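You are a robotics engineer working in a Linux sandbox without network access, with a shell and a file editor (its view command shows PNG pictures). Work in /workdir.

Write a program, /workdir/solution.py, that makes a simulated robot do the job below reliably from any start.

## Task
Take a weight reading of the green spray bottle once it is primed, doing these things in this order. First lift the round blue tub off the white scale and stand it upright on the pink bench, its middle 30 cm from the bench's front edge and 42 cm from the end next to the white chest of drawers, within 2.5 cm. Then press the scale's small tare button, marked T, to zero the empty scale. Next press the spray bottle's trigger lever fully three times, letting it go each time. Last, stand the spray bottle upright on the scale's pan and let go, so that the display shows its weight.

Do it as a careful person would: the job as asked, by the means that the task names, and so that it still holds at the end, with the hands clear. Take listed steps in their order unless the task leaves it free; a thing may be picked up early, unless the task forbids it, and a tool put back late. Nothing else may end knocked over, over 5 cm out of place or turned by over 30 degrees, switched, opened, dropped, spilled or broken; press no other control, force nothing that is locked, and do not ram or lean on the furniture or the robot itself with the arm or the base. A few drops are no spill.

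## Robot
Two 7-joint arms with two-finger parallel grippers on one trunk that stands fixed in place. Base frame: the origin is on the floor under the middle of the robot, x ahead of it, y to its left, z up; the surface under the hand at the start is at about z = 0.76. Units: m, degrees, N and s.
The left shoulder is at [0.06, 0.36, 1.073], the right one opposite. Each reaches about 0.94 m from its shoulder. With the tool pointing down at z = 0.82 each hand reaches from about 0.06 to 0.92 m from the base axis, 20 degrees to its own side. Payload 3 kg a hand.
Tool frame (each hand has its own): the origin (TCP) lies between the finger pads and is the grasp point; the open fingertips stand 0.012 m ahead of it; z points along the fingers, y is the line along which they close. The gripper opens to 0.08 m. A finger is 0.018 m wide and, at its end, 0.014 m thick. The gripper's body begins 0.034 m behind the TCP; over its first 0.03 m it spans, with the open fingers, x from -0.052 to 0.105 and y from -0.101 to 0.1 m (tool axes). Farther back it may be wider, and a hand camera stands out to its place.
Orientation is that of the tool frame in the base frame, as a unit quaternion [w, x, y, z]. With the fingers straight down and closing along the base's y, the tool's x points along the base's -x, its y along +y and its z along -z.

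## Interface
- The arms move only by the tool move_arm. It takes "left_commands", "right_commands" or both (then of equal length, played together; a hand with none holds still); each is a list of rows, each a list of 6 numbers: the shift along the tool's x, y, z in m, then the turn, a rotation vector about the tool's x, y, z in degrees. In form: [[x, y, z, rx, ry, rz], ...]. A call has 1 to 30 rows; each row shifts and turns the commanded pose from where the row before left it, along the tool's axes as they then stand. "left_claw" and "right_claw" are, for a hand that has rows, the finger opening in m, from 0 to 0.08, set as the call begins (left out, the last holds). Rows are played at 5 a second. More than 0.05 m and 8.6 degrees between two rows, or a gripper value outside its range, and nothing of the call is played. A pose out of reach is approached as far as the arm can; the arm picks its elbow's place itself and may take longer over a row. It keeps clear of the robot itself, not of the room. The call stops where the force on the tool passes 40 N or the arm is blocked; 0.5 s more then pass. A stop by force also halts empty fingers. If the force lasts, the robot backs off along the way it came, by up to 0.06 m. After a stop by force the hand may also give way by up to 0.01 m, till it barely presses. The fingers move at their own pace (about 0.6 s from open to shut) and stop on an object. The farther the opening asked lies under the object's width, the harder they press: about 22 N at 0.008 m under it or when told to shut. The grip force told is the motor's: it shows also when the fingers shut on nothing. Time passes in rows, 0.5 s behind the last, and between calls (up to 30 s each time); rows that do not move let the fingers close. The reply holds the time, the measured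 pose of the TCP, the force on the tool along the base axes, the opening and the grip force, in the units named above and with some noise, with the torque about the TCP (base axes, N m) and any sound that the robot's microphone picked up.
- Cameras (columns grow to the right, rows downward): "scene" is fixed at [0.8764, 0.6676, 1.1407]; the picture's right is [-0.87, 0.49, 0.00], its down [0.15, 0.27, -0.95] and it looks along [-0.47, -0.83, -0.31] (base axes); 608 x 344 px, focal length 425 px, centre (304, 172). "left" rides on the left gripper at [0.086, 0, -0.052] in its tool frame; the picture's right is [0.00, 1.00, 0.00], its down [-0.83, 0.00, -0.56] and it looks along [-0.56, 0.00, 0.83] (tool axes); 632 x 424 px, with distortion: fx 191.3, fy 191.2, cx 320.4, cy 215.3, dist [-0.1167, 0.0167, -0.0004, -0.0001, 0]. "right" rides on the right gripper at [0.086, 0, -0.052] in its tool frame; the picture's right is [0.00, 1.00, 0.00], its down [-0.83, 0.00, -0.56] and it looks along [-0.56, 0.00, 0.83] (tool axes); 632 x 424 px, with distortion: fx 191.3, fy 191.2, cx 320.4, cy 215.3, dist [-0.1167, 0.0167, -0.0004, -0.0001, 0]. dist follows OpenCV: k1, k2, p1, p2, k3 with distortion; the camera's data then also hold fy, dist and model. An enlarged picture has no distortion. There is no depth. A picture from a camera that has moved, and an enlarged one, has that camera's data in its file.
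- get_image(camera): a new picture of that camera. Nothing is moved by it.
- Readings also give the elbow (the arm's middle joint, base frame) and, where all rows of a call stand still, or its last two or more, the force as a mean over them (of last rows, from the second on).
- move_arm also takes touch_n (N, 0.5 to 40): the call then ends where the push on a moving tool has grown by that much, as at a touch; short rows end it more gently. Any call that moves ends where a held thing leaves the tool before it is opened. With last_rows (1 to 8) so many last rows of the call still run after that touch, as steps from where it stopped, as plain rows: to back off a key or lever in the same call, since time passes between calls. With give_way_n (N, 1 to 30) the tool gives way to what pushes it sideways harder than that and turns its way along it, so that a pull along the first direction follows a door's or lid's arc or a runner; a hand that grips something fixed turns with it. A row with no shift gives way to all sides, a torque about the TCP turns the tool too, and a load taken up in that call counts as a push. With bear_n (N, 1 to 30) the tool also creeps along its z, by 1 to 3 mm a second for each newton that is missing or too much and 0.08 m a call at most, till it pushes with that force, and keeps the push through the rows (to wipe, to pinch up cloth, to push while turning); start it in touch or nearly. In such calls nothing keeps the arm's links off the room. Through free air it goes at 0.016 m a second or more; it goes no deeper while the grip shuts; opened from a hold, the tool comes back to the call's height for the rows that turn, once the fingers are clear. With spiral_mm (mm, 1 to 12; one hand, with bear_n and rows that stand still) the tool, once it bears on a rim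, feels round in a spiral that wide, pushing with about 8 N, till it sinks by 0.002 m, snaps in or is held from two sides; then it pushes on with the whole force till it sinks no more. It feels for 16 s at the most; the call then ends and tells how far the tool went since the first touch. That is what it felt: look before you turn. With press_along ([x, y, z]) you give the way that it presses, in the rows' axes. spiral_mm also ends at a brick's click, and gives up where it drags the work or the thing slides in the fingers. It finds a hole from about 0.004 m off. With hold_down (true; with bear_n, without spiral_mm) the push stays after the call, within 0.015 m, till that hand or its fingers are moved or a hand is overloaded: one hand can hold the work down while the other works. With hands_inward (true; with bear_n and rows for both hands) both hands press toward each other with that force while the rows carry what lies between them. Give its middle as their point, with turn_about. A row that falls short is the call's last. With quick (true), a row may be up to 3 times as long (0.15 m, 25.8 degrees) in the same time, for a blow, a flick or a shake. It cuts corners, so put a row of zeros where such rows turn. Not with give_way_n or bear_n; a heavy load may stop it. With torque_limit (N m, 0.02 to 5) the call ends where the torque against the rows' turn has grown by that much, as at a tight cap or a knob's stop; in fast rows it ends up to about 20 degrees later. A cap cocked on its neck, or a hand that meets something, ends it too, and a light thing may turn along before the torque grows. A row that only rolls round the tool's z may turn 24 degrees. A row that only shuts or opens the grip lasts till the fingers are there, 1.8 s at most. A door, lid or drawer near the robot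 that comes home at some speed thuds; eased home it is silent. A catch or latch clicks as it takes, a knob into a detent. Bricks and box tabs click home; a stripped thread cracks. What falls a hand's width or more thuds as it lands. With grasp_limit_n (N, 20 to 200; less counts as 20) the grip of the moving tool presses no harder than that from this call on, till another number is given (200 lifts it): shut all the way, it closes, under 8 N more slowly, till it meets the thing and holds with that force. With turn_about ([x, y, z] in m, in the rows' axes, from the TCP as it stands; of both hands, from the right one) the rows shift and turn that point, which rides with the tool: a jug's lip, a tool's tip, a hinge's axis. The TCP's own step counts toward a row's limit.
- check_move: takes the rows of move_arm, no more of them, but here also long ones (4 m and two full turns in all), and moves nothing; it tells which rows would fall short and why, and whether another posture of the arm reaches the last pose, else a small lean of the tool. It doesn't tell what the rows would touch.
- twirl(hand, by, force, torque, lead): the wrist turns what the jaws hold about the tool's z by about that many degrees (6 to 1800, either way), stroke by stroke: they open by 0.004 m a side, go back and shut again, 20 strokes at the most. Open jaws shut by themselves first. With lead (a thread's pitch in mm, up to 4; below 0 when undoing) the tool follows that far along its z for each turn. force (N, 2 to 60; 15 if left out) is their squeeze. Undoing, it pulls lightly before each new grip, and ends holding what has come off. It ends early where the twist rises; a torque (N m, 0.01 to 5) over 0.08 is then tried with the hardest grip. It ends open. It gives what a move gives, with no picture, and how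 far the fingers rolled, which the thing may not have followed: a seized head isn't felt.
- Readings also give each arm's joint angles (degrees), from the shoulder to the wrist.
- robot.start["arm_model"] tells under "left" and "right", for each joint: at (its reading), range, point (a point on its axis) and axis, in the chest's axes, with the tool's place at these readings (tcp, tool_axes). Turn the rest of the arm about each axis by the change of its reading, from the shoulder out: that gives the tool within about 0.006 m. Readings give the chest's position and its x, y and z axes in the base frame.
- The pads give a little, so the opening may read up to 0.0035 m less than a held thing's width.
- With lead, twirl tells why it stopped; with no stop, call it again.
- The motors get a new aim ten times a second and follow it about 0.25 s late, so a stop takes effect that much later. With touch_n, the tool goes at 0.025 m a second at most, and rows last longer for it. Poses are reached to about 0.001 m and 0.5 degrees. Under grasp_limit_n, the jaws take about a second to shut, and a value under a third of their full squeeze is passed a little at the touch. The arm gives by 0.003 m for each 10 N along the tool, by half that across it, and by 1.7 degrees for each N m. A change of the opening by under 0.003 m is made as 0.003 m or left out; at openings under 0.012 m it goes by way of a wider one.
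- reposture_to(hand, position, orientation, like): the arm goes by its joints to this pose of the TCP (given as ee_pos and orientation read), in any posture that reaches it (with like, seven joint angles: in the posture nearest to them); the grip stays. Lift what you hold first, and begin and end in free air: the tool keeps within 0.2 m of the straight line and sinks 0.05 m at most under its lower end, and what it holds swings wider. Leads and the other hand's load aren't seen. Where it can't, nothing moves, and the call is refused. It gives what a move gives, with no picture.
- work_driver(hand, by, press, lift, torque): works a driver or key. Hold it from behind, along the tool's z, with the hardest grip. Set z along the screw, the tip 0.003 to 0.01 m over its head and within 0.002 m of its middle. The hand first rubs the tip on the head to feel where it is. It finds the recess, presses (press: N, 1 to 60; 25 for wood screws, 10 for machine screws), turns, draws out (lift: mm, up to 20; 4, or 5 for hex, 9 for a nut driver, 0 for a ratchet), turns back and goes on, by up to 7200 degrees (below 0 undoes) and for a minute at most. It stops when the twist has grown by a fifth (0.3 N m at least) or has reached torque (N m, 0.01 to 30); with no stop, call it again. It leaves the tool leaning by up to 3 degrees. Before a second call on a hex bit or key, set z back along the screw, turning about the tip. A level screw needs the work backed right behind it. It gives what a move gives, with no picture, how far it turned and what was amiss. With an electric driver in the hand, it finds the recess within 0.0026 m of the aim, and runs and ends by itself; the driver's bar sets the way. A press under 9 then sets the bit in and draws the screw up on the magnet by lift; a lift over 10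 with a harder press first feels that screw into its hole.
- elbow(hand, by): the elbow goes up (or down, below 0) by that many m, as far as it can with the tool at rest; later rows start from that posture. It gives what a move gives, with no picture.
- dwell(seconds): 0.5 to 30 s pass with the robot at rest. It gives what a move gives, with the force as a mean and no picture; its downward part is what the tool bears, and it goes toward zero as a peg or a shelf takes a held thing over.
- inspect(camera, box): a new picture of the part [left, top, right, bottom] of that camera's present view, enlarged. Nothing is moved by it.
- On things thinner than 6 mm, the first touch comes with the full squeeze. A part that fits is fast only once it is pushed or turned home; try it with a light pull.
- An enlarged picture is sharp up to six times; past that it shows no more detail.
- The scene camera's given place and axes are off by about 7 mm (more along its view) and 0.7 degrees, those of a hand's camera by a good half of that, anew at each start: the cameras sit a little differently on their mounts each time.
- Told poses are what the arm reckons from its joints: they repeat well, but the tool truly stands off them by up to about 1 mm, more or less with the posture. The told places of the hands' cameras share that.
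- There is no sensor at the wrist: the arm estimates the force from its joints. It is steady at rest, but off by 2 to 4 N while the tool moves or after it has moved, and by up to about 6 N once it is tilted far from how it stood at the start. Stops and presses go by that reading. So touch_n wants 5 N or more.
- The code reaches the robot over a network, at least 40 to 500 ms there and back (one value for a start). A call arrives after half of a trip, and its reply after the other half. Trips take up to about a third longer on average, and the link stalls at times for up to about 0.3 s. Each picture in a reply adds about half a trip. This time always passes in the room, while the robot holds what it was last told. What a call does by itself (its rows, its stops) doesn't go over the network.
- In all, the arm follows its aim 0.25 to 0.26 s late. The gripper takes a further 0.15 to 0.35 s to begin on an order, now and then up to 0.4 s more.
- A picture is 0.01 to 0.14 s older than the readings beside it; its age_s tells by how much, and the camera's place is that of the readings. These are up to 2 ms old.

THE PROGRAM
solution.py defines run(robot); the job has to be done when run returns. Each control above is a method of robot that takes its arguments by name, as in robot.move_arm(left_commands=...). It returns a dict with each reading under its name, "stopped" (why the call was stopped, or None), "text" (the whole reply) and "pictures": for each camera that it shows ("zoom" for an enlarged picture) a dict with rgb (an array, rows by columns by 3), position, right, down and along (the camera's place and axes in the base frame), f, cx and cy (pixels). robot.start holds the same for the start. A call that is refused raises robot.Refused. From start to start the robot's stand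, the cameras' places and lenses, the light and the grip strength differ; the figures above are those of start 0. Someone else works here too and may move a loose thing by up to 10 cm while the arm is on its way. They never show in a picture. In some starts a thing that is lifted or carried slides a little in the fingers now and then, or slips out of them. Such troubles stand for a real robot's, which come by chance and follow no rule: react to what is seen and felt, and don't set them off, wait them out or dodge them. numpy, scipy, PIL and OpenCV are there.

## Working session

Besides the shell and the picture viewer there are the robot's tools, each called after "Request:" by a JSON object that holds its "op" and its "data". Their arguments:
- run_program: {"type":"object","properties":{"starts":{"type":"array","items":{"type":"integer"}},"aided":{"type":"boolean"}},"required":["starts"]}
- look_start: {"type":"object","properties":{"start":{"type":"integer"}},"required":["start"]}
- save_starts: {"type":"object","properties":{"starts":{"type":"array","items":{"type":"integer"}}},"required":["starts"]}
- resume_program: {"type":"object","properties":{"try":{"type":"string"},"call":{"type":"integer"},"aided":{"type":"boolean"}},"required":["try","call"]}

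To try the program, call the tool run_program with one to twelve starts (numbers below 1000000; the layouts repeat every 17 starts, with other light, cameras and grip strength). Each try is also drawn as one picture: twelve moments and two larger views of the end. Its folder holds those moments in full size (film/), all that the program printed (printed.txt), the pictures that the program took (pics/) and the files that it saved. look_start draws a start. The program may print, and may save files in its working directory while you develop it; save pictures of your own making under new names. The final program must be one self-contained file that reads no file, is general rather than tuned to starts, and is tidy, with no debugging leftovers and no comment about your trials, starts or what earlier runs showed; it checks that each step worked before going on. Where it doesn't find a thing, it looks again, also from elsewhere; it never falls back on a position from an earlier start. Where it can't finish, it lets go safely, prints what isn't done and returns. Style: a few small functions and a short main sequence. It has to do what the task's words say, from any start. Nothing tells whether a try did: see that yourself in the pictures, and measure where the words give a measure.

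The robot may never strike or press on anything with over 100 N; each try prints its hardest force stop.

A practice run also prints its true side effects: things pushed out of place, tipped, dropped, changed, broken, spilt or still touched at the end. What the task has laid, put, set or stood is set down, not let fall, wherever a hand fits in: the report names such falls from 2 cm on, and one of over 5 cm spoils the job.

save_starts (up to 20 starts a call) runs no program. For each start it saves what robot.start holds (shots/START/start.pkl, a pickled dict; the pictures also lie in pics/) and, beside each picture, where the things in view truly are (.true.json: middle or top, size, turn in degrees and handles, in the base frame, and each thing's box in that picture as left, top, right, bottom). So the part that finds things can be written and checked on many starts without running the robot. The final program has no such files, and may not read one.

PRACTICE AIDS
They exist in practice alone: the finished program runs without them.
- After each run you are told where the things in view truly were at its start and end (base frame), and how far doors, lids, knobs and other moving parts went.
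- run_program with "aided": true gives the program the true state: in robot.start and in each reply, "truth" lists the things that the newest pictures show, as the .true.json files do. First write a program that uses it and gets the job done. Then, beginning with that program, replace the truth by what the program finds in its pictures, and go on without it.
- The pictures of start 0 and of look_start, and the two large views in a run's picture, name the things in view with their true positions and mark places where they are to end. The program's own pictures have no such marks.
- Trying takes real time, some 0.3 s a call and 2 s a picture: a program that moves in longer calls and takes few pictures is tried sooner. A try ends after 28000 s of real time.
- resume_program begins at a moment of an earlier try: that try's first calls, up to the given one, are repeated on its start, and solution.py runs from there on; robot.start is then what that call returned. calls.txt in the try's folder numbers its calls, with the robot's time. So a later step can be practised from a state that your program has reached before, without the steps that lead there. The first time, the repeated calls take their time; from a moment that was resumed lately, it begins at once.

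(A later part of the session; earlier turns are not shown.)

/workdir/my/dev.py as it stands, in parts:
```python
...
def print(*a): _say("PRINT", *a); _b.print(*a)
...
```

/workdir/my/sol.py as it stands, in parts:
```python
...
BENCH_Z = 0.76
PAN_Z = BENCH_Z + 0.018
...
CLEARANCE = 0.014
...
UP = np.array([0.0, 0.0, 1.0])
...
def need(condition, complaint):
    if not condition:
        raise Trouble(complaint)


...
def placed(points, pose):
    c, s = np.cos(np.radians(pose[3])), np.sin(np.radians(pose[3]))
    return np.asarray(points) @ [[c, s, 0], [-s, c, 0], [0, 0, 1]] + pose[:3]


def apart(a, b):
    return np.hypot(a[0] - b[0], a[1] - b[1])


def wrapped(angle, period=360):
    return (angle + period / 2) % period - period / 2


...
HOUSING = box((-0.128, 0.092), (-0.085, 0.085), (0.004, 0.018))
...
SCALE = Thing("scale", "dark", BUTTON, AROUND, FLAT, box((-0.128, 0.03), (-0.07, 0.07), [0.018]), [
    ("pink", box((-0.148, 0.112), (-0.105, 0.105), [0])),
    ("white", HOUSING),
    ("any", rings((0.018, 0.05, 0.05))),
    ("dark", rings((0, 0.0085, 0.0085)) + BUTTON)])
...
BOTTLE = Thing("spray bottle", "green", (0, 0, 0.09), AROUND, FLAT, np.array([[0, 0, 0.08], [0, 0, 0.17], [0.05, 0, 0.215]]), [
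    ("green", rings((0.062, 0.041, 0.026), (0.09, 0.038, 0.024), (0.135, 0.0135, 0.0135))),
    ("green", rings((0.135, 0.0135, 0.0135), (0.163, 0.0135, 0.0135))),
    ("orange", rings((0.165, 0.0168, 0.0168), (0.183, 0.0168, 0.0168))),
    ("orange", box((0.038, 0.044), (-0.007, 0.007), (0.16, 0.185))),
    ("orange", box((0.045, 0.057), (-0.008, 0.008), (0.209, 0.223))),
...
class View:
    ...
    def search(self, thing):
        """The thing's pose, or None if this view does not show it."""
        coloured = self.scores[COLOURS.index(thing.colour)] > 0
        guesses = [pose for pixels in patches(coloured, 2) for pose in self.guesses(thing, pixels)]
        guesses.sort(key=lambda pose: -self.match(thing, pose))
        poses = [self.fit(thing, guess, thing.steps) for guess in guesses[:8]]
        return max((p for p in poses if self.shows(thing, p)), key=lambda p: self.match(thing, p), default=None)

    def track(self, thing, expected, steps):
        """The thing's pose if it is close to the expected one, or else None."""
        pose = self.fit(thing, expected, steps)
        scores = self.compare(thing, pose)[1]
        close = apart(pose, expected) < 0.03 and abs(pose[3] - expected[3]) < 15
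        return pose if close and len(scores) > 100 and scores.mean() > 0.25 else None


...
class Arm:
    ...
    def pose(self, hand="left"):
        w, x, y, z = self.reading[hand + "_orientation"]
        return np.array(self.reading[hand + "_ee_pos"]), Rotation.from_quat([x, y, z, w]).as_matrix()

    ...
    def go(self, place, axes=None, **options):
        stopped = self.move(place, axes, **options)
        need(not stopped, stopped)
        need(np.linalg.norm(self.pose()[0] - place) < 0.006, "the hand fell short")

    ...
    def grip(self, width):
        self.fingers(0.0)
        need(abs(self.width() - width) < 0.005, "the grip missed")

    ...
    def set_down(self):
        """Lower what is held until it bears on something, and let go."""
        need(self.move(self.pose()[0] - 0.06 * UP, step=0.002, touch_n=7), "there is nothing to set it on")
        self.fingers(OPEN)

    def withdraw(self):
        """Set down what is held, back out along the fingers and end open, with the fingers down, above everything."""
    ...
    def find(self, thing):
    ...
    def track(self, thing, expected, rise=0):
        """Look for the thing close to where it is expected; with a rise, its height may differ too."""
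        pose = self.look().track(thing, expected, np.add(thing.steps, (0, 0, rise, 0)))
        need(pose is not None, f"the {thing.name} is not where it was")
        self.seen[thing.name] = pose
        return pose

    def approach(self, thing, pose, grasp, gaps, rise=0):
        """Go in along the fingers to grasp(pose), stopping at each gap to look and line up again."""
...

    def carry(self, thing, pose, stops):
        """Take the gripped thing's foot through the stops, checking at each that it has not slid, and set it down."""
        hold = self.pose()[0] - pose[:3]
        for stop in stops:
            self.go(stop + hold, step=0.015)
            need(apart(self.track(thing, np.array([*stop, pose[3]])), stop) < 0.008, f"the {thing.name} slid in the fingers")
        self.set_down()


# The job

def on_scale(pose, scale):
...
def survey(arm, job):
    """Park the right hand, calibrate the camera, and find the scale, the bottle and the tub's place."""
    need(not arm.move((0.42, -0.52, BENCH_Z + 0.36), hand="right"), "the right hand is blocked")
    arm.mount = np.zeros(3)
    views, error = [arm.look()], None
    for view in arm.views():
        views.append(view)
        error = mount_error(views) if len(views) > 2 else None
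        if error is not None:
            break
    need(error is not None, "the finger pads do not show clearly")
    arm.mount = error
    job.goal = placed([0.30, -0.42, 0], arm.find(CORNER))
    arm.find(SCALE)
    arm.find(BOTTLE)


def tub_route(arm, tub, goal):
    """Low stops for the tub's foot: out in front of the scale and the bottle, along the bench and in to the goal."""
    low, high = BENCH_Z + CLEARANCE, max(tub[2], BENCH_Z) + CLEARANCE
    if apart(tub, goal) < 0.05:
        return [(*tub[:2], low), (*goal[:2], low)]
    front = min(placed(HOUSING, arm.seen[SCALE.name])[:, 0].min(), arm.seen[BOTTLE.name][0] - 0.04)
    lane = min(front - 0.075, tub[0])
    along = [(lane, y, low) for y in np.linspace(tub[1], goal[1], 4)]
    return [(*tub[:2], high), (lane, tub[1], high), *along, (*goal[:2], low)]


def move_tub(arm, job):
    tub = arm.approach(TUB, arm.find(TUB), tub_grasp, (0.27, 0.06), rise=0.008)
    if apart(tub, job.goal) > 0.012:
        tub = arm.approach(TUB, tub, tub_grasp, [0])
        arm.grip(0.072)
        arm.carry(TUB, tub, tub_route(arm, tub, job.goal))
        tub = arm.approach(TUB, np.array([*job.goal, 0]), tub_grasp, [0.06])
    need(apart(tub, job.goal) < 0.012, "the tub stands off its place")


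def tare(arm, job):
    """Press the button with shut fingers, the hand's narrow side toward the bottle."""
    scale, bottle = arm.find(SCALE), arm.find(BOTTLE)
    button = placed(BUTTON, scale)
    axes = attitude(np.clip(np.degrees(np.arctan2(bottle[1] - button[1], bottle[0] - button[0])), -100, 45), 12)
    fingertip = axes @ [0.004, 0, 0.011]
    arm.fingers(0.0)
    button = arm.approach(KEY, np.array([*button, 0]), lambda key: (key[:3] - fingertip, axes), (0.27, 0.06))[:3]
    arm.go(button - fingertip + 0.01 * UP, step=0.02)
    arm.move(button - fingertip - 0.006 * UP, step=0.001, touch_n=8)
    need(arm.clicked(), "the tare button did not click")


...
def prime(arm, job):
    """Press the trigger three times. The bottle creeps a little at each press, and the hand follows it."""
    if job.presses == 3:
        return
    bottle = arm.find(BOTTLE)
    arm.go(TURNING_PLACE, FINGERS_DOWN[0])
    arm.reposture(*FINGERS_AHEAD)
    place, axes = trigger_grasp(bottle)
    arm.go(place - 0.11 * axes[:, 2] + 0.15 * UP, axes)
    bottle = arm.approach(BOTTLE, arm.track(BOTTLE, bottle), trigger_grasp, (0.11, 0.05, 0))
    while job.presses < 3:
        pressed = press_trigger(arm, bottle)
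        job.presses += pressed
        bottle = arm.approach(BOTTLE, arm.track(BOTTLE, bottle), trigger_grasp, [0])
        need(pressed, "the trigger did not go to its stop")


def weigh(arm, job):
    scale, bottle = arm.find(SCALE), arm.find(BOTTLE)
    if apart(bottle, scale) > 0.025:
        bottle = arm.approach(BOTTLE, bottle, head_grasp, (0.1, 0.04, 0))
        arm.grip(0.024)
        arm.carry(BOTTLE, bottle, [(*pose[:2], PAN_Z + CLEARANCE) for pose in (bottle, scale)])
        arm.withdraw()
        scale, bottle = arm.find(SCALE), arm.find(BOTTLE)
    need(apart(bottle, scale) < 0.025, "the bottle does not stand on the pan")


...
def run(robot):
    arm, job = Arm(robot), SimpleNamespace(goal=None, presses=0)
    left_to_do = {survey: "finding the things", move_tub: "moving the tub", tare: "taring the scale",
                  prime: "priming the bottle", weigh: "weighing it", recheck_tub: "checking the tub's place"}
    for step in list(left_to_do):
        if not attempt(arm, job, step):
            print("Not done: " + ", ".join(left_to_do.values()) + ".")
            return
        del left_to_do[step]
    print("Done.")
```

View /workdir/my/m.png

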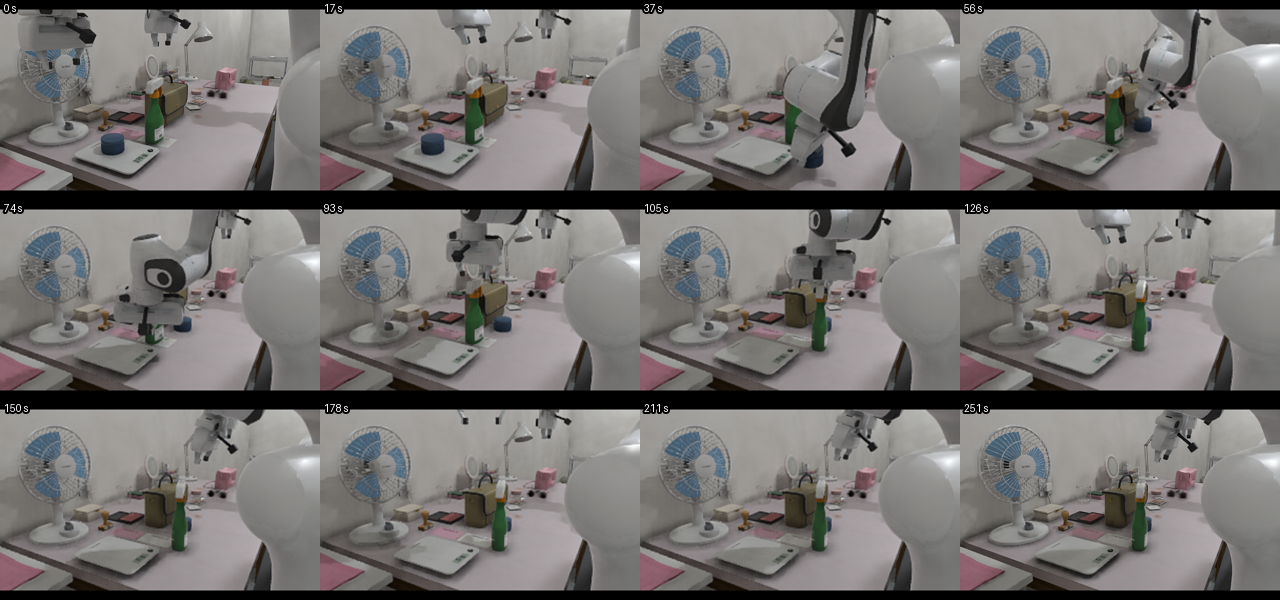

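```bash
cd /workdir && python3 - <<'E'
s=open('my/sol.py').read()
s=s.replace('''    arm.find(SCALE)
    arm.find(BOTTLE)

''','''    arm.find(SCALE)
    job.bottle_home = arm.find(BOTTLE)


def carry_bottle(arm, bottle, to):
    bottle = arm.approach(BOTTLE, bottle, head_grasp, (0.1, 0.04, 0))
    arm.grip(0.024)
    arm.carry(BOTTLE, bottle, [(*pose[:2], PAN_Z + CLEARANCE) for pose in (bottle, to)])
    arm.withdraw()


def bottle_at_home(arm, job):
    """Find the bottle. If someone has moved it before the priming, put it back, where it leaves the hand room."""
    bottle = arm.find(BOTTLE)
    if job.presses == 0 and apart(bottle, job.bottle_home) > 0.025:
        carry_bottle(arm, bottle, job.bottle_home)
        bottle = arm.find(BOTTLE)
    return bottle

''')
s=s.replace('''def move_tub(arm, job):
''','''def move_tub(arm, job):
    bottle_at_home(arm, job)
''')
s=s.replace('''    scale, bottle = arm.find(SCALE), arm.find(BOTTLE)
    button = placed''','''    bottle, scale = bottle_at_home(arm, job), arm.find(SCALE)
    button = placed''')
s=s.replace('''        return
    bottle = arm.find(BOTTLE)
''','''        return
    bottle = bottle_at_home(arm, job)
''')
s=s.replace('''        bottle = arm.approach(BOTTLE, bottle, head_grasp, (0.1, 0.04, 0))
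        arm.grip(0.024)
        arm.carry(BOTTLE, bottle, [(*pose[:2], PAN_Z + CLEARANCE) for pose in (bottle, scale)])
        arm.withdraw()
''','''        carry_bottle(arm, bottle, scale)
''')
s=s.replace("SimpleNamespace(goal=None, presses=0)","SimpleNamespace(goal=None, bottle_home=None, presses=0)")
open('my/sol.py','w').write(s)
E
cat > my/inj2.py <<'E'

import os as _os, re as _re
_CASES = {0: (-0.07, -0.07, 0, "move_tub"), 1: (0.10, 0, 0, "tare"), 2: (-0.10, 0, 20, "prime"), 3: (-0.09, 0.03, -25, "tare"), 4: (0.06, -0.05, 25, "prime"), 5: (-0.09, -0.03, -20, "move_tub")}
_k = int(_re.search(r"start(\d+)", _os.getcwd())[1]) % 6
_attempt2 = attempt
def attempt(arm, job, step, **k):
    dx, dy, dyaw, when = _CASES[_k]
    if step.__name__ == when:
        _b.print("case", _k, _CASES[_k])
        def shift(arm, job):
            bottle = arm.approach(BOTTLE, arm.find(BOTTLE), head_grasp, (0.1, 0.04, 0))
            arm.grip(0.024)
            place, axes = arm.pose()
            arm.go(place + 0.012 * UP, step=0.01)
            arm.go(place + [dx, dy, 0.012], Rotation.from_euler("z", dyaw, degrees=True).as_matrix() @ axes, step=0.01)
        _attempt2(arm, job, shift)
    return _attempt2(arm, job, step, **k)
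E
cat my/sol.py my/dev.py my/inj2.py > solution.py
```

```text
(no output)
```

Request:
{"op": "run_program", "data": {"starts": [6,7,8,9,10,11], "aided": true}}

```text
start 6: the program ran to its end; ended at 219 s after 166 calls; force stops 0; side effects: none; picture: runs/027_start6/film.png
truly, at the start (base frame, m): hair mask tub middle [0.628, 0.21, 0.799], turned 90.0 degrees; packing bench top [0.75, -0.43, 0.76], turned 90.0 degrees; kitchen scale tare button middle [0.524, 0.155, 0.779], slid to -0.0 (shut 0.0, open 0.002); water spray bottle trigger middle [0.57, 0.011, 0.941], turned to -0.0 degrees (shut 0.0, open 20.0); water spray bottle middle [0.57, 0.042, 0.873], turned 90.0 degrees; kitchen scale pan top [0.628, 0.21, 0.778], turned -90.0 degrees; olive handbag flap middle [0.618, -0.17, 0.888], turned to -0.0 degrees (shut 0.0, open 150.0); olive handbag middle [0.64, -0.17, 0.83], turned -90.0 degrees; hand cream pot lid middle [0.745, -0.3, 0.796], turned -90.0 degrees; hair mask tub lid middle [0.628, 0.21, 0.817], turned 90.0 degrees; hand cream pot middle [0.745, -0.3, 0.779], turned -90.0 degrees; ink pad middle [0.805, -0.09, 0.768], turned -90.0 degrees; nail polish bottle cap middle [0.825, -0.334, 0.797], turned -90.0 degrees; kitchen scale middle [0.61, 0.21, 0.769], turned -90.0 degrees; binder clip lever middle [0.674, -0.381, 0.768], turned to -0.0 degrees (shut 0.0, open 41.0); highlighter box middle [0.59, -0.38, 0.764], turned -48.0 degrees
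truly, at the end (base frame, m): hair mask tub middle [0.528, -0.098, 0.781], turned 90.0 degrees; packing bench top [0.75, -0.43, 0.76], turned 90.0 degrees; kitchen scale tare button middle [0.524, 0.155, 0.779], slid to -0.0 (shut 0.0, open 0.002); water spray bottle trigger middle [0.632, 0.172, 0.958], turned to -0.0 degrees (shut 0.0, open 20.0); water spray bottle middle [0.633, 0.203, 0.89], turned 88.0 degrees; kitchen scale pan top [0.628, 0.21, 0.778], turned -90.0 degrees; nude eyeshadow palette lid middle [0.61, -0.49, 0.771], turned to -0.0 degrees (shut 0.0, open 120.0); nude eyeshadow palette middle [0.61, -0.49, 0.764], turned -98.0 degrees; makeup brush middle [0.52, -0.74, 0.776], turned 94.0 degrees; highlighter box middle [0.59, -0.38, 0.764], turned -48.0 degrees; hair mask tub lid middle [0.528, -0.098, 0.799], turned 90.0 degrees; makeup brush middle [0.585, -0.74, 0.776], turned 87.0 degrees; olive handbag flap middle [0.618, -0.17, 0.888], turned to -0.0 degrees (shut 0.0, open 150.0); thin bangle middle [0.645, -0.595, 0.762], turned 120.0 degrees; index card middle [0.565, 0.039, 0.76], turned -180.0 degrees; kitchen scale middle [0.61, 0.21, 0.769], turned -90.0 degrees
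truly, parts that move: kitchen scale tare button slides from 0 (shut) to 2 (open) mm: -0 at the start, -0 to 1.6 on the way, -0 at the end; water spray bottle trigger turns from 0 (shut) to 20 (open) degrees: -0 at the start, -0 to 20 on the way, -0 at the end; olive handbag flap turns from 0 (shut) to 150 (open) degrees: -0 at the start, -0 to -0 on the way, -0 at the end; binder clip lever turns from 0 (shut) to 41 (open) degrees: -0 at the start, -0 to -0 on the way, -0 at the end; desk fan vanes turns from 0 (shut) to 180 (open) degrees: -0 at the start, -0 to -0 on the way, -0 at the end; nude eyeshadow palette lid turns from 0 (shut) to 120 (open) degrees: -0 at the start, -0 to -0 on the way, -0 at the end; desk fan speed dial turns from 0 (shut) to 120 (open) degrees: 0 at the start, 0 to 0 on the way, 0 at the end
case 0 (-0.07, -0.07, 0, 'move_tub')
Done.

start 7: the program ran to its end; ended at 211 s after 170 calls; force stops 0; side effects: none; picture: runs/027_start7/film.png
truly, at the start (base frame, m): hair mask tub middle [0.628, 0.11, 0.799], turned 90.0 degrees; packing bench top [0.75, -0.53, 0.76], turned 90.0 degrees; kitchen scale tare button middle [0.524, 0.055, 0.779], slid to -0.0 (shut 0.0, open 0.002); water spray bottle trigger middle [0.57, -0.089, 0.941], turned to -0.0 degrees (shut 0.0, open 20.0); water spray bottle middle [0.57, -0.058, 0.873], turned 90.0 degrees; kitchen scale pan top [0.628, 0.11, 0.778], turned -90.0 degrees; olive handbag flap middle [0.618, -0.27, 0.888], turned to -0.0 degrees (shut 0.0, open 150.0); desk fan vanes middle [0.879, 0.08, 1.025], turned to -0.0 degrees (shut 0.0, open 180.0); olive handbag middle [0.64, -0.27, 0.83], turned -90.0 degrees; hair mask tub lid middle [0.628, 0.11,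 0.817], turned 90.0 degrees; index card middle [0.565, -0.06, 0.76], turned -180.0 degrees; kitchen scale middle [0.61, 0.11, 0.769], turned -90.0 degrees; desk fan middle [0.92, 0.075, 0.959], turned -98.0 degrees; desk fan speed dial middle [0.85, 0.084, 0.807], turned to 0.0 degrees (shut 0.0, open 120.0); index card middle [0.7, -0.06, 0.76], turned -180.0 degrees; ink pad middle [0.805, -0.19, 0.768], turned -90.0 degrees
truly, at the end (base frame, m): hair mask tub middle [0.527, -0.196, 0.781], turned 90.0 degrees; packing bench top [0.75, -0.53, 0.76], turned 90.0 degrees; kitchen scale tare button middle [0.524, 0.055, 0.779], slid to -0.0 (shut 0.0, open 0.002); water spray bottle trigger middle [0.624, 0.073, 0.958], turned to -0.0 degrees (shut 0.0, open 20.0); water spray bottle middle [0.629, 0.104, 0.89], turned 80.0 degrees; kitchen scale pan top [0.628, 0.11, 0.778], turned -90.0 degrees; olive handbag flap middle [0.618, -0.27, 0.888], turned to -0.0 degrees (shut 0.0, open 150.0); highlighter box middle [0.59, -0.48, 0.764], turned -48.0 degrees; nude eyeshadow palette lid middle [0.61, -0.59, 0.771], turned to -0.0 degrees (shut 0.0, open 120.0); nude eyeshadow palette middle [0.61, -0.59, 0.764], turned -98.0 degrees; kitchen scale middle [0.61, 0.11, 0.769], turned -90.0 degrees; binder clip lever middle [0.674, -0.481, 0.768], turned to -0.0 degrees (shut 0.0, open 41.0)
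truly, parts that move: kitchen scale tare button slides from 0 (shut) to 2 (open) mm: -0 at the start, -0 to 1.6 on the way, -0 at the end; water spray bottle trigger turns from 0 (shut) to 20 (open) degrees: -0 at the start, -0 to 20 on the way, -0 at the end; olive handbag flap turns from 0 (shut) to 150 (open) degrees: -0 at the start, -0 to -0 on the way, -0 at the end; desk fan vanes turns from 0 (shut) to 180 (open) degrees: -0 at the start, -0 to -0 on the way, -0 at the end; desk fan speed dial turns from 0 (shut) to 120 (open) degrees: 0 at the start, 0 to 0 on the way, 0 at the end; nude eyeshadow palette lid turns from 0 (shut) to 120 (open) degrees: -0 at the start, -0 to -0 on the way, -0 at the end; binder clip lever turns from 0 (shut) to 41 (open) degrees: -0 at the start, -0 to -0 on the way, -0 at the end
case 1 (0.1, 0, 0, 'tare')
Done.

start 8: the program ran to its end; ended at 272 s after 215 calls; force stops 0; side effects: none; picture: runs/027_start8/film.png
truly, at the start (base frame, m): hair mask tub middle [0.578, 0.16, 0.799], turned 90.0 degrees; packing bench top [0.7, -0.48, 0.76], turned 90.0 degrees; kitchen scale tare button middle [0.474, 0.105, 0.779], slid to -0.0 (shut 0.0, open 0.002); water spray bottle trigger middle [0.52, -0.039, 0.941], turned to -0.0 degrees (shut 0.0, open 20.0); water spray bottle middle [0.52, -0.009, 0.873], turned 90.0 degrees; kitchen scale pan top [0.578, 0.16, 0.778], turned -90.0 degrees; olive handbag flap middle [0.568, -0.22, 0.888], turned to -0.0 degrees (shut 0.0, open 150.0); olive handbag middle [0.59, -0.22, 0.83], turned -90.0 degrees; hair mask tub lid middle [0.578, 0.16, 0.817], turned 90.0 degrees; desk fan vanes middle [0.829, 0.13, 1.025], turned to -0.0 degrees (shut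 0.0, open 180.0); index card middle [0.515, -0.01, 0.76], turned 180.0 degrees; kitchen scale middle [0.56, 0.16, 0.769], turned -90.0 degrees; index card middle [0.65, -0.01, 0.76], turned -180.0 degrees; hand cream pot lid middle [0.695, -0.35, 0.796], turned -90.0 degrees; ink pad middle [0.755, -0.14, 0.768], turned -90.0 degrees; rubber stamp middle [0.75, -0.005, 0.799], turned -90.0 degrees
truly, at the end (base frame, m): hair mask tub middle [0.48, -0.144, 0.781], turned 89.0 degrees; packing bench top [0.7, -0.48, 0.76], turned 90.0 degrees; kitchen scale tare button middle [0.474, 0.105, 0.779], slid to -0.0 (shut 0.0, open 0.002); water spray bottle trigger middle [0.596, 0.121, 0.958], turned to -0.0 degrees (shut 0.0, open 20.0); water spray bottle middle [0.585, 0.15, 0.89], turned 110.0 degrees; kitchen scale pan top [0.578, 0.16, 0.778], turned -90.0 degrees; nude eyeshadow palette lid middle [0.56, -0.54, 0.771], turned to -0.0 degrees (shut 0.0, open 120.0); nude eyeshadow palette middle [0.56, -0.54, 0.764], turned -98.0 degrees; highlighter box middle [0.54, -0.43, 0.764], turned -48.0 degrees; olive handbag flap middle [0.568, -0.22, 0.888], turned to -0.0 degrees (shut 0.0, open 150.0); desk fan vanes middle [0.829, 0.13, 1.025], turned to -0.0 degrees (shut 0.0, open 180.0); binder clip lever middle [0.624, -0.431, 0.768], turned to -0.0 degrees (shut 0.0, open 41.0); thin bangle middle [0.595, -0.645, 0.762], turned 120.0 degrees; kitchen scale middle [0.56, 0.16, 0.769], turned -90.0 degrees; makeup brush middle [0.47, -0.79, 0.776], turned 94.0 degrees; index card middle [0.515, -0.011, 0.76], turned 180.0 degrees
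truly, parts that move: kitchen scale tare button slides from 0 (shut) to 2 (open) mm: -0 at the start, -0 to 1.4 on the way, -0 at the end; water spray bottle trigger turns from 0 (shut) to 20 (open) degrees: -0 at the start, -0 to 20 on the way, -0 at the end; olive handbag flap turns from 0 (shut) to 150 (open) degrees: -0 at the start, -0 to -0 on the way, -0 at the end; desk fan vanes turns from 0 (shut) to 180 (open) degrees: -0 at the start, -0 to -0 on the way, -0 at the end; nude eyeshadow palette lid turns from 0 (shut) to 120 (open) degrees: -0 at the start, -0 to -0 on the way, -0 at the end; desk fan speed dial turns from 0 (shut) to 120 (open) degrees: 0 at the start, 0 to 0 on the way, 0 at the end; binder clip lever turns from 0 (shut) to 41 (open) degrees: -0 at the start, -0 to -0 on the way, -0 at the end
move_tub: the tub is not where it was
move_tub: the tub slid in the fingers
case 2 (-0.1, 0, 20, 'prime')
Done.

start 9: the program ran to its end; ended at 262 s after 160 calls; force stops 0; side effects: none; picture: runs/027_start9/film.png
truly, at the start (base frame, m): hair mask tub middle [0.628, 0.21, 0.799], turned 90.0 degrees; packing bench top [0.75, -0.43, 0.76], turned 90.0 degrees; kitchen scale tare button middle [0.524, 0.155, 0.779], slid to -0.0 (shut 0.0, open 0.002); water spray bottle trigger middle [0.57, 0.011, 0.941], turned to -0.0 degrees (shut 0.0, open 20.0); water spray bottle middle [0.57, 0.042, 0.873], turned 90.0 degrees; kitchen scale pan top [0.628, 0.21, 0.778], turned -90.0 degrees; olive handbag flap middle [0.618, -0.17, 0.888], turned to -0.0 degrees (shut 0.0, open 150.0); olive handbag middle [0.64, -0.17, 0.83], turned -90.0 degrees; hair mask tub lid middle [0.628, 0.21, 0.817], turned 90.0 degrees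; kitchen scale middle [0.61, 0.21, 0.769], turned -90.0 degrees; highlighter box middle [0.59, -0.38, 0.764], turned -48.0 degrees; index card middle [0.565, 0.04, 0.76], turned -180.0 degrees; binder clip lever middle [0.674, -0.381, 0.768], turned to -0.0 degrees (shut 0.0, open 41.0); ink pad middle [0.805, -0.09, 0.768], turned -90.0 degrees; index card middle [0.7, 0.04, 0.76], turned -180.0 degrees; nail polish bottle cap middle [0.825, -0.334, 0.797], turned -90.0 degrees
truly, at the end (base frame, m): hair mask tub middle [0.524, -0.094, 0.781], turned 90.0 degrees; packing bench top [0.75, -0.43, 0.76], turned 90.0 degrees; kitchen scale tare button middle [0.524, 0.155, 0.779], slid to -0.0 (shut 0.0, open 0.002); water spray bottle trigger middle [0.551, 0.018, 0.941], turned to -0.0 degrees (shut 0.0, open 20.0); water spray bottle middle [0.566, 0.045, 0.873], turned 60.0 degrees; kitchen scale pan top [0.628, 0.21, 0.778], turned -90.0 degrees; nude eyeshadow palette lid middle [0.61, -0.49, 0.771], turned to -0.0 degrees (shut 0.0, open 120.0); nude eyeshadow palette middle [0.61, -0.49, 0.764], turned -98.0 degrees; makeup brush middle [0.52, -0.74, 0.776], turned 94.0 degrees; olive handbag flap middle [0.618, -0.17, 0.888], turned to -0.0 degrees (shut 0.0, open 150.0); hair mask tub lid middle [0.524, -0.094, 0.799], turned 90.0 degrees; highlighter box middle [0.59, -0.38, 0.764], turned -48.0 degrees; makeup brush middle [0.585, -0.74, 0.776], turned 87.0 degrees; thin bangle middle [0.645, -0.595, 0.762], turned 120.0 degrees; index card middle [0.564, 0.041, 0.76], turned -180.0 degrees
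truly, parts that move: kitchen scale tare button slides from 0 (shut) to 2 (open) mm: -0 at the start, -0 to 1.6 on the way, -0 at the end; water spray bottle trigger turns from 0 (shut) to 20 (open) degrees: -0 at the start, -0 to -0 on the way, -0 at the end; olive handbag flap turns from 0 (shut) to 150 (open) degrees: -0 at the start, -0 to -0 on the way, -0 at the end; binder clip lever turns from 0 (shut) to 41 (open) degrees: -0 at the start, -0 to -0 on the way, -0 at the end; nude eyeshadow palette lid turns from 0 (shut) to 120 (open) degrees: -0 at the start, -0 to -0 on the way, -0 at the end; desk fan vanes turns from 0 (shut) to 180 (open) degrees: -0 at the start, -0 to -0 on the way, -0 at the end; desk fan speed dial turns from 0 (shut) to 120 (open) degrees: 0 at the start, 0 to 0 on the way, 0 at the end
case 3 (-0.09, 0.03, -25, 'tare')
prime: the hand fell short
prime: the hand fell short
prime: the hand fell short
prime: the hand fell short
prime: the hand fell short
prime: the hand fell short
Not done: priming the bottle, weighing it, checking the tub's place.

start 10: the program ran to its end; ended at 225 s after 180 calls; force stops 0; side effects: none; picture: runs/027_start10/film.png
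truly, at the start (base frame, m): hair mask tub middle [0.628, 0.11, 0.799], turned 90.0 degrees; packing bench top [0.75, -0.53, 0.76], turned 90.0 degrees; kitchen scale tare button middle [0.524, 0.055, 0.779], slid to -0.0 (shut 0.0, open 0.002); water spray bottle trigger middle [0.57, -0.089, 0.941], turned to -0.0 degrees (shut 0.0, open 20.0); water spray bottle middle [0.57, -0.059, 0.873], turned 90.0 degrees; kitchen scale pan top [0.628, 0.11, 0.778], turned -90.0 degrees; olive handbag flap middle [0.618, -0.27, 0.888], turned to -0.0 degrees (shut 0.0, open 150.0); hair mask tub lid middle [0.628, 0.11, 0.817], turned 90.0 degrees; olive handbag middle [0.64, -0.27, 0.83], turned -90.0 degrees; kitchen scale middle [0.61, 0.11, 0.769], turned -90.0 degrees; desk fan vanes middle [0.879, 0.08, 1.025], turned to -0.0 degrees (shut 0.0, open 180.0); face cloth middle [0.819, 0.471, 0.803], its own corners [[0.974, 0.313, 0.803], [0.977, 0.615, 0.803], [0.673, 0.623, 0.803], [0.671, 0.321, 0.803]], 100% lying open; hand cream pot lid middle [0.745, -0.4, 0.796], turned -90.0 degrees; desk fan speed dial middle [0.85, 0.084, 0.807], turned to 0.0 degrees (shut 0.0, open 120.0); highlighter box middle [0.59, -0.48, 0.764], turned -48.0 degrees; hand cream pot middle [0.745, -0.4, 0.779], turned -90.0 degrees
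truly, at the end (base frame, m): hair mask tub middle [0.528, -0.197, 0.781], turned 90.0 degrees; packing bench top [0.75, -0.53, 0.76], turned 90.0 degrees; kitchen scale tare button middle [0.524, 0.055, 0.779], slid to -0.0 (shut 0.0, open 0.002); water spray bottle trigger middle [0.651, 0.079, 0.958], turned to -0.0 degrees (shut 0.0, open 20.0); water spray bottle middle [0.635, 0.106, 0.89], turned 121.0 degrees; kitchen scale pan top [0.628, 0.11, 0.778], turned -90.0 degrees; olive handbag flap middle [0.618, -0.27, 0.888], turned to -0.0 degrees (shut 0.0, open 150.0); highlighter box middle [0.59, -0.48, 0.764], turned -48.0 degrees; nude eyeshadow palette lid middle [0.61, -0.59, 0.771], turned to -0.0 degrees (shut 0.0, open 120.0); nude eyeshadow palette middle [0.61, -0.59, 0.764], turned -98.0 degrees; kitchen scale middle [0.61, 0.11, 0.769], turned -90.0 degrees; binder clip lever middle [0.674, -0.481, 0.768], turned to -0.0 degrees (shut 0.0, open 41.0)
truly, parts that move: kitchen scale tare button slides from 0 (shut) to 2 (open) mm: -0 at the start, -0 to 1.5 on the way, -0 at the end; water spray bottle trigger turns from 0 (shut) to 20 (open) degrees: -0 at the start, -0 to 20 on the way, -0 at the end; olive handbag flap turns from 0 (shut) to 150 (open) degrees: -0 at the start, -0 to -0 on the way, -0 at the end; desk fan vanes turns from 0 (shut) to 180 (open) degrees: -0 at the start, -0 to -0 on the way, -0 at the end; desk fan speed dial turns from 0 (shut) to 120 (open) degrees: 0 at the start, 0 to 0 on the way, 0 at the end; nude eyeshadow palette lid turns from 0 (shut) to 120 (open) degrees: -0 at the start, -0 to -0 on the way, -0 at the end; binder clip lever turns from 0 (shut) to 41 (open) degrees: -0 at the start, -0 to -0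 on the way, -0 at the end
case 4 (0.06, -0.05, 25, 'prime')
Done.

start 11: the program ran to its end; ended at 215 s after 167 calls; force stops 0; side effects: none; picture: runs/027_start11/film.png
truly, at the start (base frame, m): hair mask tub middle [0.578, 0.16, 0.799], turned 90.0 degrees; packing bench top [0.7, -0.48, 0.76], turned 90.0 degrees; kitchen scale tare button middle [0.474, 0.105, 0.779], slid to -0.0 (shut 0.0, open 0.002); water spray bottle trigger middle [0.52, -0.039, 0.941], turned to -0.0 degrees (shut 0.0, open 20.0); water spray bottle middle [0.52, -0.008, 0.873], turned 90.0 degrees; kitchen scale pan top [0.578, 0.16, 0.778], turned -90.0 degrees; olive handbag flap middle [0.568, -0.22, 0.888], turned to -0.0 degrees (shut 0.0, open 150.0); desk fan vanes middle [0.829, 0.13, 1.025], turned to -0.0 degrees (shut 0.0, open 180.0); hair mask tub lid middle [0.578, 0.16, 0.817], turned 90.0 degrees; olive handbag middle [0.59, -0.22, 0.83], turned -90.0 degrees; kitchen scale middle [0.56, 0.16, 0.769], turned -90.0 degrees; desk fan speed dial middle [0.8, 0.134, 0.807], turned to 0.0 degrees (shut 0.0, open 120.0); desk fan middle [0.87, 0.125, 0.959], turned -98.0 degrees; hand cream pot lid middle [0.695, -0.35, 0.796], turned -90.0 degrees; hand cream pot middle [0.695, -0.35, 0.779], turned -90.0 degrees; ink pad middle [0.755, -0.14, 0.768], turned -90.0 degrees
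truly, at the end (base frame, m): hair mask tub middle [0.476, -0.146, 0.781], turned 90.0 degrees; packing bench top [0.7, -0.48, 0.76], turned 90.0 degrees; kitchen scale tare button middle [0.474, 0.105, 0.779], slid to -0.0 (shut 0.0, open 0.002); water spray bottle trigger middle [0.564, 0.127, 0.958], turned to -0.0 degrees (shut 0.0, open 20.0); water spray bottle middle [0.576, 0.155, 0.89], turned 67.0 degrees; kitchen scale pan top [0.578, 0.16, 0.778], turned -90.0 degrees; nude eyeshadow palette lid middle [0.56, -0.54, 0.771], turned to -0.0 degrees (shut 0.0, open 120.0); nude eyeshadow palette middle [0.56, -0.54, 0.764], turned -98.0 degrees; highlighter box middle [0.54, -0.43, 0.764], turned -48.0 degrees; olive handbag flap middle [0.568, -0.22, 0.888], turned to -0.0 degrees (shut 0.0, open 150.0); desk fan vanes middle [0.829, 0.13, 1.025], turned to -0.0 degrees (shut 0.0, open 180.0); binder clip lever middle [0.624, -0.431, 0.768], turned to -0.0 degrees (shut 0.0, open 41.0); thin bangle middle [0.595, -0.645, 0.762], turned 120.0 degrees; kitchen scale middle [0.56, 0.16, 0.769], turned -90.0 degrees; makeup brush middle [0.47, -0.79, 0.776], turned 94.0 degrees; index card middle [0.515, -0.01, 0.76], turned 180.0 degrees
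truly, parts that move: kitchen scale tare button slides from 0 (shut) to 2 (open) mm: -0 at the start, -0 to 1.5 on the way, -0 at the end; water spray bottle trigger turns from 0 (shut) to 20 (open) degrees: -0 at the start, -0 to 20 on the way, -0 at the end; olive handbag flap turns from 0 (shut) to 150 (open) degrees: -0 at the start, -0 to -0 on the way, -0 at the end; desk fan vanes turns from 0 (shut) to 180 (open) degrees: -0 at the start, -0 to -0 on the way, -0 at the end; desk fan speed dial turns from 0 (shut) to 120 (open) degrees: 0 at the start, 0 to 0 on the way, 0 at the end; nude eyeshadow palette lid turns from 0 (shut) to 120 (open) degrees: -0 at the start, -0 to -0 on the way, -0 at the end; binder clip lever turns from 0 (shut) to 41 (open) degrees: -0 at the start, -0 to -0 on the way, -0 at the end
case 5 (-0.09, -0.03, -20, 'move_tub')
Done.
```

```bash
cd /workdir && grep -n "STEP prime" -A14 runs/027_start9/log.txt | cut -c1-200; for s in 6 7 8 10 11; do grep -n "STEP prime" -A200 runs/027_start$s/log.txt | grep -A4 " repo " | head -5 | cut -c1-170; done; python3 my/summ.py 027 | grep -v "TRUE water\|PRINT" | cut -c1-220
```

```text
112:STEP prime
113-99 move t 152.4 [0.4388, 0.0998, 1.1696] claw None w 0.0796 0.1 F [1.0, 2.6, -1.9] q [55, -19, -18, 124, -6, 75, -35] 
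114-   100 search spray bottle [  0.5707   0.0522   0.76   240.5   ] err [ 0.6 -0.   0.   0.5] q 0.77
115-101 move t 154.7 [0.4402, 0.0506, 1.1802] claw None w 0.0796 0.2 F [-0.6, -1.4, 1.1] q [56, -13, -16, 117, -3, 76, -33] 
116-102 move t 155.7 [0.4408, 0.0494, 1.1799] claw None w 0.0796 0.1 F [0.7, -0.8, 1.5] q [56, -13, -16, 117, -3, 76, -33] 
117-103 repo t 159.1 [0.4399, 0.0499, 1.1801] claw None w 0.0796 0.1 F [2.2, -1.2, 0.0] q [55, -27, -1, 150, -108, 58, -53] 
118-104 move t 160.9 [0.465, 0.0892, 1.0899] claw None w 0.0796 0.2 F [0.4, -1.7, -0.4] q [76, -31, -43, 158, -163, 43, -32] 
119-105 move t 161.9 [0.4655, 0.0897, 1.0902] claw 0.08 w 0.0796 0.0 F [-0.5, -2.1, -1.2] q [75, -31, -43, 158, -163, 43, -32] 
120-106 move t 163.4 [0.4399, 0.0509, 1.1803] claw None w 0.0796 0.1 F [0.6, -3.0, -3.6] q [72, -37, -31, 152, -143, 36, -48] 
121-107 repo t 167.8 [0.44, 0.0497, 1.1804] claw None w 0.0796 0.0 F [0.3, 0.8, -0.6] q [44, -13, -4, 117, -1, 76, -35] 
122-PRINT prime: the hand fell short
123-108 move t 169.0 [0.44, 0.1009, 1.1693] claw None w 0.0796 0.1 F [-0.3, -2.1, -0.7] q [41, -18, -6, 124, -2, 74, -39] 
124-   109 search spray bottle [  0.5709   0.0525   0.76   240.125 ] err [0.7 0.3 0.  0.1] q 0.77
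125-110 move t 171.2 [0.4394, 0.05, 1.18] claw None w 0.0796 0.0 F [0.0, 0.1, -0.5] q [43, -13, -3, 117, -1, 76, -34] 
126-111 move t 172.2 [0.4407, 0.0494, 1.1797] claw None w 0.0796 0.1 F [-0.5, -2.3, -0.9] q [43, -13, -3, 116, -1, 76, -35] 
115-101 repo t 141.3 [0.4397, 0.0496, 1.1796] claw None w 0.0794 0.0 F [3.5, -4.9, -4.5] q [56, -27, -3, 150, -108, 58, -53] 
116-102 move t 142.5 [0.4633, 0.0377, 1.0841] claw None w 0.0794 0.1 F [3.4, -5.0, -3.5] q [55, -11, -1, 149, -114, 64, -38] 
117-   103 track spray bottle [  0.5728   0.0529   0.76   272.875 ] err [-0.1  0.6  0.   1.9] q 0.81
118-104 move t 144.6 [0.4631, 0.033, 0.9331] claw None w 0.0794 0.1 F [2.1, -5.3, -3.1] q [55, 13, 1, 145, -117, 74, -19] 
119-   105 track spray bottle [  0.5718   0.0534   0.76   271.375 ] err [-1.1  1.1  0.   0.4] q 0.88
117-103 repo t 135.5 [0.4402, 0.0499, 1.1801] claw None w 0.08 0.1 F [1.0, 1.6, -0.3] q [57, -27, -3, 150, -108, 58, -53] 
118-104 move t 137.6 [0.4584, -0.0528, 1.0839] claw None w 0.08 0.1 F [0.0, 1.6, 0.0] q [58, -2, 1, 138, -113, 63, -40] 
119-   105 track spray bottle [  0.5706  -0.0498   0.76   265.875 ] err [-0.3 -1.1  0.   1.9] q 0.85
120-106 move t 140.3 [0.4594, -0.0572, 0.933] claw None w 0.08 0.3 F [-0.7, 1.1, -0.6] q [58, 19, 3, 135, -119, 72, -23] 
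121-   107 track spray bottle [  0.5691  -0.0493   0.76   264.75  ] err [-1.8 -0.6  0.   0.8] q 0.88
167-147 repo t 189.7 [0.44, 0.0502, 1.1799] claw None w 0.0801 0.1 F [1.7, 0.8, 0.4] q [56, -27, -3, 150, -108, 58, -53] 
168-148 move t 191.2 [0.4248, -0.0512, 1.0831] claw None w 0.0801 0.0 F [0.9, 1.0, 0.1] q [62, 7, 9, 128, -86, 88, -45] 
169-   149 track spray bottle [  0.5212   0.0004   0.76   289.375 ] err [-1.8 -0.4  0.  -1.6] q 0.82
170-150 move t 193.0 [0.4232, -0.0491, 0.9339] claw None w 0.0801 0.0 F [2.2, -0.1, 0.0] q [62, 25, 8, 126, -90, 89, -29] 
171-   151 track spray bottle [  0.5192  -0.0006   0.76   288.625 ] err [-3.8 -1.4  0.  -2.4] q 0.86
121-107 repo t 140.6 [0.4396, 0.0499, 1.1801] claw None w 0.0802 0.0 F [-0.2, -0.9, -0.8] q [56, -27, -3, 150, -108, 58, -53] 
122-108 move t 142.2 [0.4788, -0.1118, 1.0832] claw None w 0.0802 0.1 F [0.9, -0.6, 1.0] q [62, 23, 7, 106, -84, 94, -50] 
123-   109 track spray bottle [  0.5707  -0.0452   0.76   299.    ] err [1.7 0.5 0.  0. ] q 0.83
124-110 move t 144.1 [0.4818, -0.1109, 0.9331] claw None w 0.0802 0.1 F [-0.6, 0.3, 0.5] q [63, 38, 5, 103, -84, 92, -38] 
125-   111 track spray bottle [  0.5682  -0.0452   0.76   299.375 ] err [-0.8  0.5  0.   0.4] q 0.89
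115-101 repo t 138.1 [0.4395, 0.0504, 1.1806] claw None w 0.0799 0.0 F [-0.3, -0.6, 3.1] q [56, -27, -3, 150, -108, 58, -53] 
116-102 move t 139.3 [0.4108, 0.0223, 1.0831] claw None w 0.0799 0.0 F [0.2, -0.6, 3.0] q [57, -20, -4, 157, -133, 52, -31] 
117-   103 track spray bottle [  0.5195  -0.0013   0.76   250.    ] err [-0.4 -0.1  0.   0. ] q 0.83
118-104 move t 141.3 [0.4116, 0.0234, 0.9336] claw None w 0.0799 0.0 F [-0.9, -0.2, 2.9] q [57, 6, -1, 157, -142, 71, -11] 
119-   105 track spray bottle [  0.5175  -0.0003   0.76   249.625 ] err [-2.4  0.9  0.  -0.4] q 0.88
== runs/027_start10
   scor[5,0,0,1] ssca[1,4,0,2] none[12:spr,77:spr,79:spr,81:spr,100:spr,102:spr,147:spr,149:spr,151:spr] sbot[13,5,18,2] stub[10,3,18,0] ttub[2,1,2,0] tbut[1,2,0,0] tbot[2,2,1,4]
== runs/027_start11
   prime 118 move t 156.6 [0.5116, -0.0173, 0.9241] claw 0.0605 w 0.0624 5.6 F [-0.3, -0.8, 5.3] stopped in row 1 (left hand): the held thing left the tool; the commanded pose is now the measured one
   scor[4,3,0,0] ssca[1,4,0,0] sbot[7,4,18,5] tbot[2,3,1,1] none[31:spr,33:spr] stub[6,2,18,0] ttub[2,0,6,0] tbut[2,3,0,0]
== runs/027_start6
   prime 113 move t 154.6 [0.5723, 0.0448, 0.9231] claw 0.08 w 0.08 0.3 F [3.0, -8.2, -2.7] 
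   scor[4,2,0,0] ssca[4,5,0,1] none[12:spr,33:spr] sbot[13,4,18,4] tbot[2,3,1,2] stub[11,5,18,0] ttub[2,2,4,0] tbut[0,3,0,0]
== runs/027_start7
   scor[5,1,0,0] ssca[2,4,0,1] none[12:spr,64:spr,66:spr,68:spr] sbot[11,4,18,4] stub[9,2,18,0] ttub[2,1,1,0] tbot[2,2,0,4] tbut[1,3,0,0]
== runs/027_start8
   scor[0,5,0,0] ssca[3,3,0,1] sbot[10,3,18,1] stub[11,6,18,0] ttub[10,2,13,0] none[29:tubT,117:spr,119:spr,121:spr,140:spr,142:spr,186:spr,188:spr] tbut[1,1,0,0] tbot[4,3,1,2]
== runs/027_start9
   scor[8,4,0,0] ssca[4,4,0,0] none[12:spr,66:spr,68:spr] sbot[2,2,0,2] stub[11,4,18,0] ttub[3,2,5,0] tbot[2,4,1,4] tbut[1,2,0,0]
```

```bash
cd /workdir && python3 - <<'E'
s=open('my/sol.py').read()
old=s[s.index("    def carry(self, thing, pose, stops):"):s.index("# The job")]
new='''    def carry(self, thing, pose, stops):
        """Take the gripped thing through these poses, checking at each that it has not slid, and set it down."""
        place, axes = self.pose()
        for stop in np.array(stops):
            turn = Rotation.from_euler("z", stop[3] - pose[3], degrees=True).as_matrix()
            self.go(stop[:3] + turn @ (place - pose[:3]), turn @ axes, step=0.015)
            need(apart(self.track(thing, stop), stop) < 0.008, f"the {thing.name} slid in the fingers")
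        self.set_down()


'''
s=s.replace(old,new)
old=s[s.index("def carry_bottle("):s.index("def move_tub(")]
new='''def carry_bottle(arm, bottle, to, turn=0):
    bottle = arm.approach(BOTTLE, bottle, head_grasp, (0.1, 0.04, 0))
    arm.grip(0.024)
    height = PAN_Z + CLEARANCE
    arm.carry(BOTTLE, bottle, [(*bottle[:2], height, bottle[3]), (*to[:2], height, bottle[3] + turn)])
    arm.withdraw()


def bottle_at_home(arm, job):
    """Find the bottle. If someone has moved it before the priming, put it back, where it leaves the hand room."""
    bottle = arm.find(BOTTLE)
    turn = wrapped(job.bottle_home[3] - bottle[3], 180)
    if job.presses == 0 and (apart(bottle, job.bottle_home) > 0.025 or abs(turn) > 15):
        carry_bottle(arm, bottle, job.bottle_home, turn)
        bottle = arm.find(BOTTLE)
    return bottle


def tub_route(arm, tub, goal):
    """Low poses for the tub: out in front of the scale and the bottle, along the bench and in to the goal."""
    low, high = BENCH_Z + CLEARANCE, max(tub[2], BENCH_Z) + CLEARANCE
    if apart(tub, goal) < 0.05:
        return [(*tub[:2], low, 0), (*goal[:2], low, 0)]
    front = min(placed(HOUSING, arm.seen[SCALE.name])[:, 0].min(), arm.seen[BOTTLE.name][0] - 0.04)
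    lane = min(front - 0.075, tub[0])
    along = [(lane, y, low, 0) for y in np.linspace(tub[1], goal[1], 4)]
    return [(*tub[:2], high, 0), (lane, tub[1], high, 0), *along, (*goal[:2], low, 0)]


'''
s=s.replace(old,new)
open('my/sol.py','w').write(s)
E
sed -i 's/^_CASES = .*/_CASES = {0: (-0.09, 0.03, -30, "tare"), 1: (0.03, -0.05, 40, "prime"), 2: (-0.06, 0, -45, "prime"), 3: (-0.09, -0.03, 25, "weigh"), 4: (0.10, 0, -25, "weigh"), 5: (-0.1, 0.0, -20, "weigh")}/' my/inj2.py
cat my/sol.py my/dev.py my/inj2.py > solution.py
```

```text
(no output)
```

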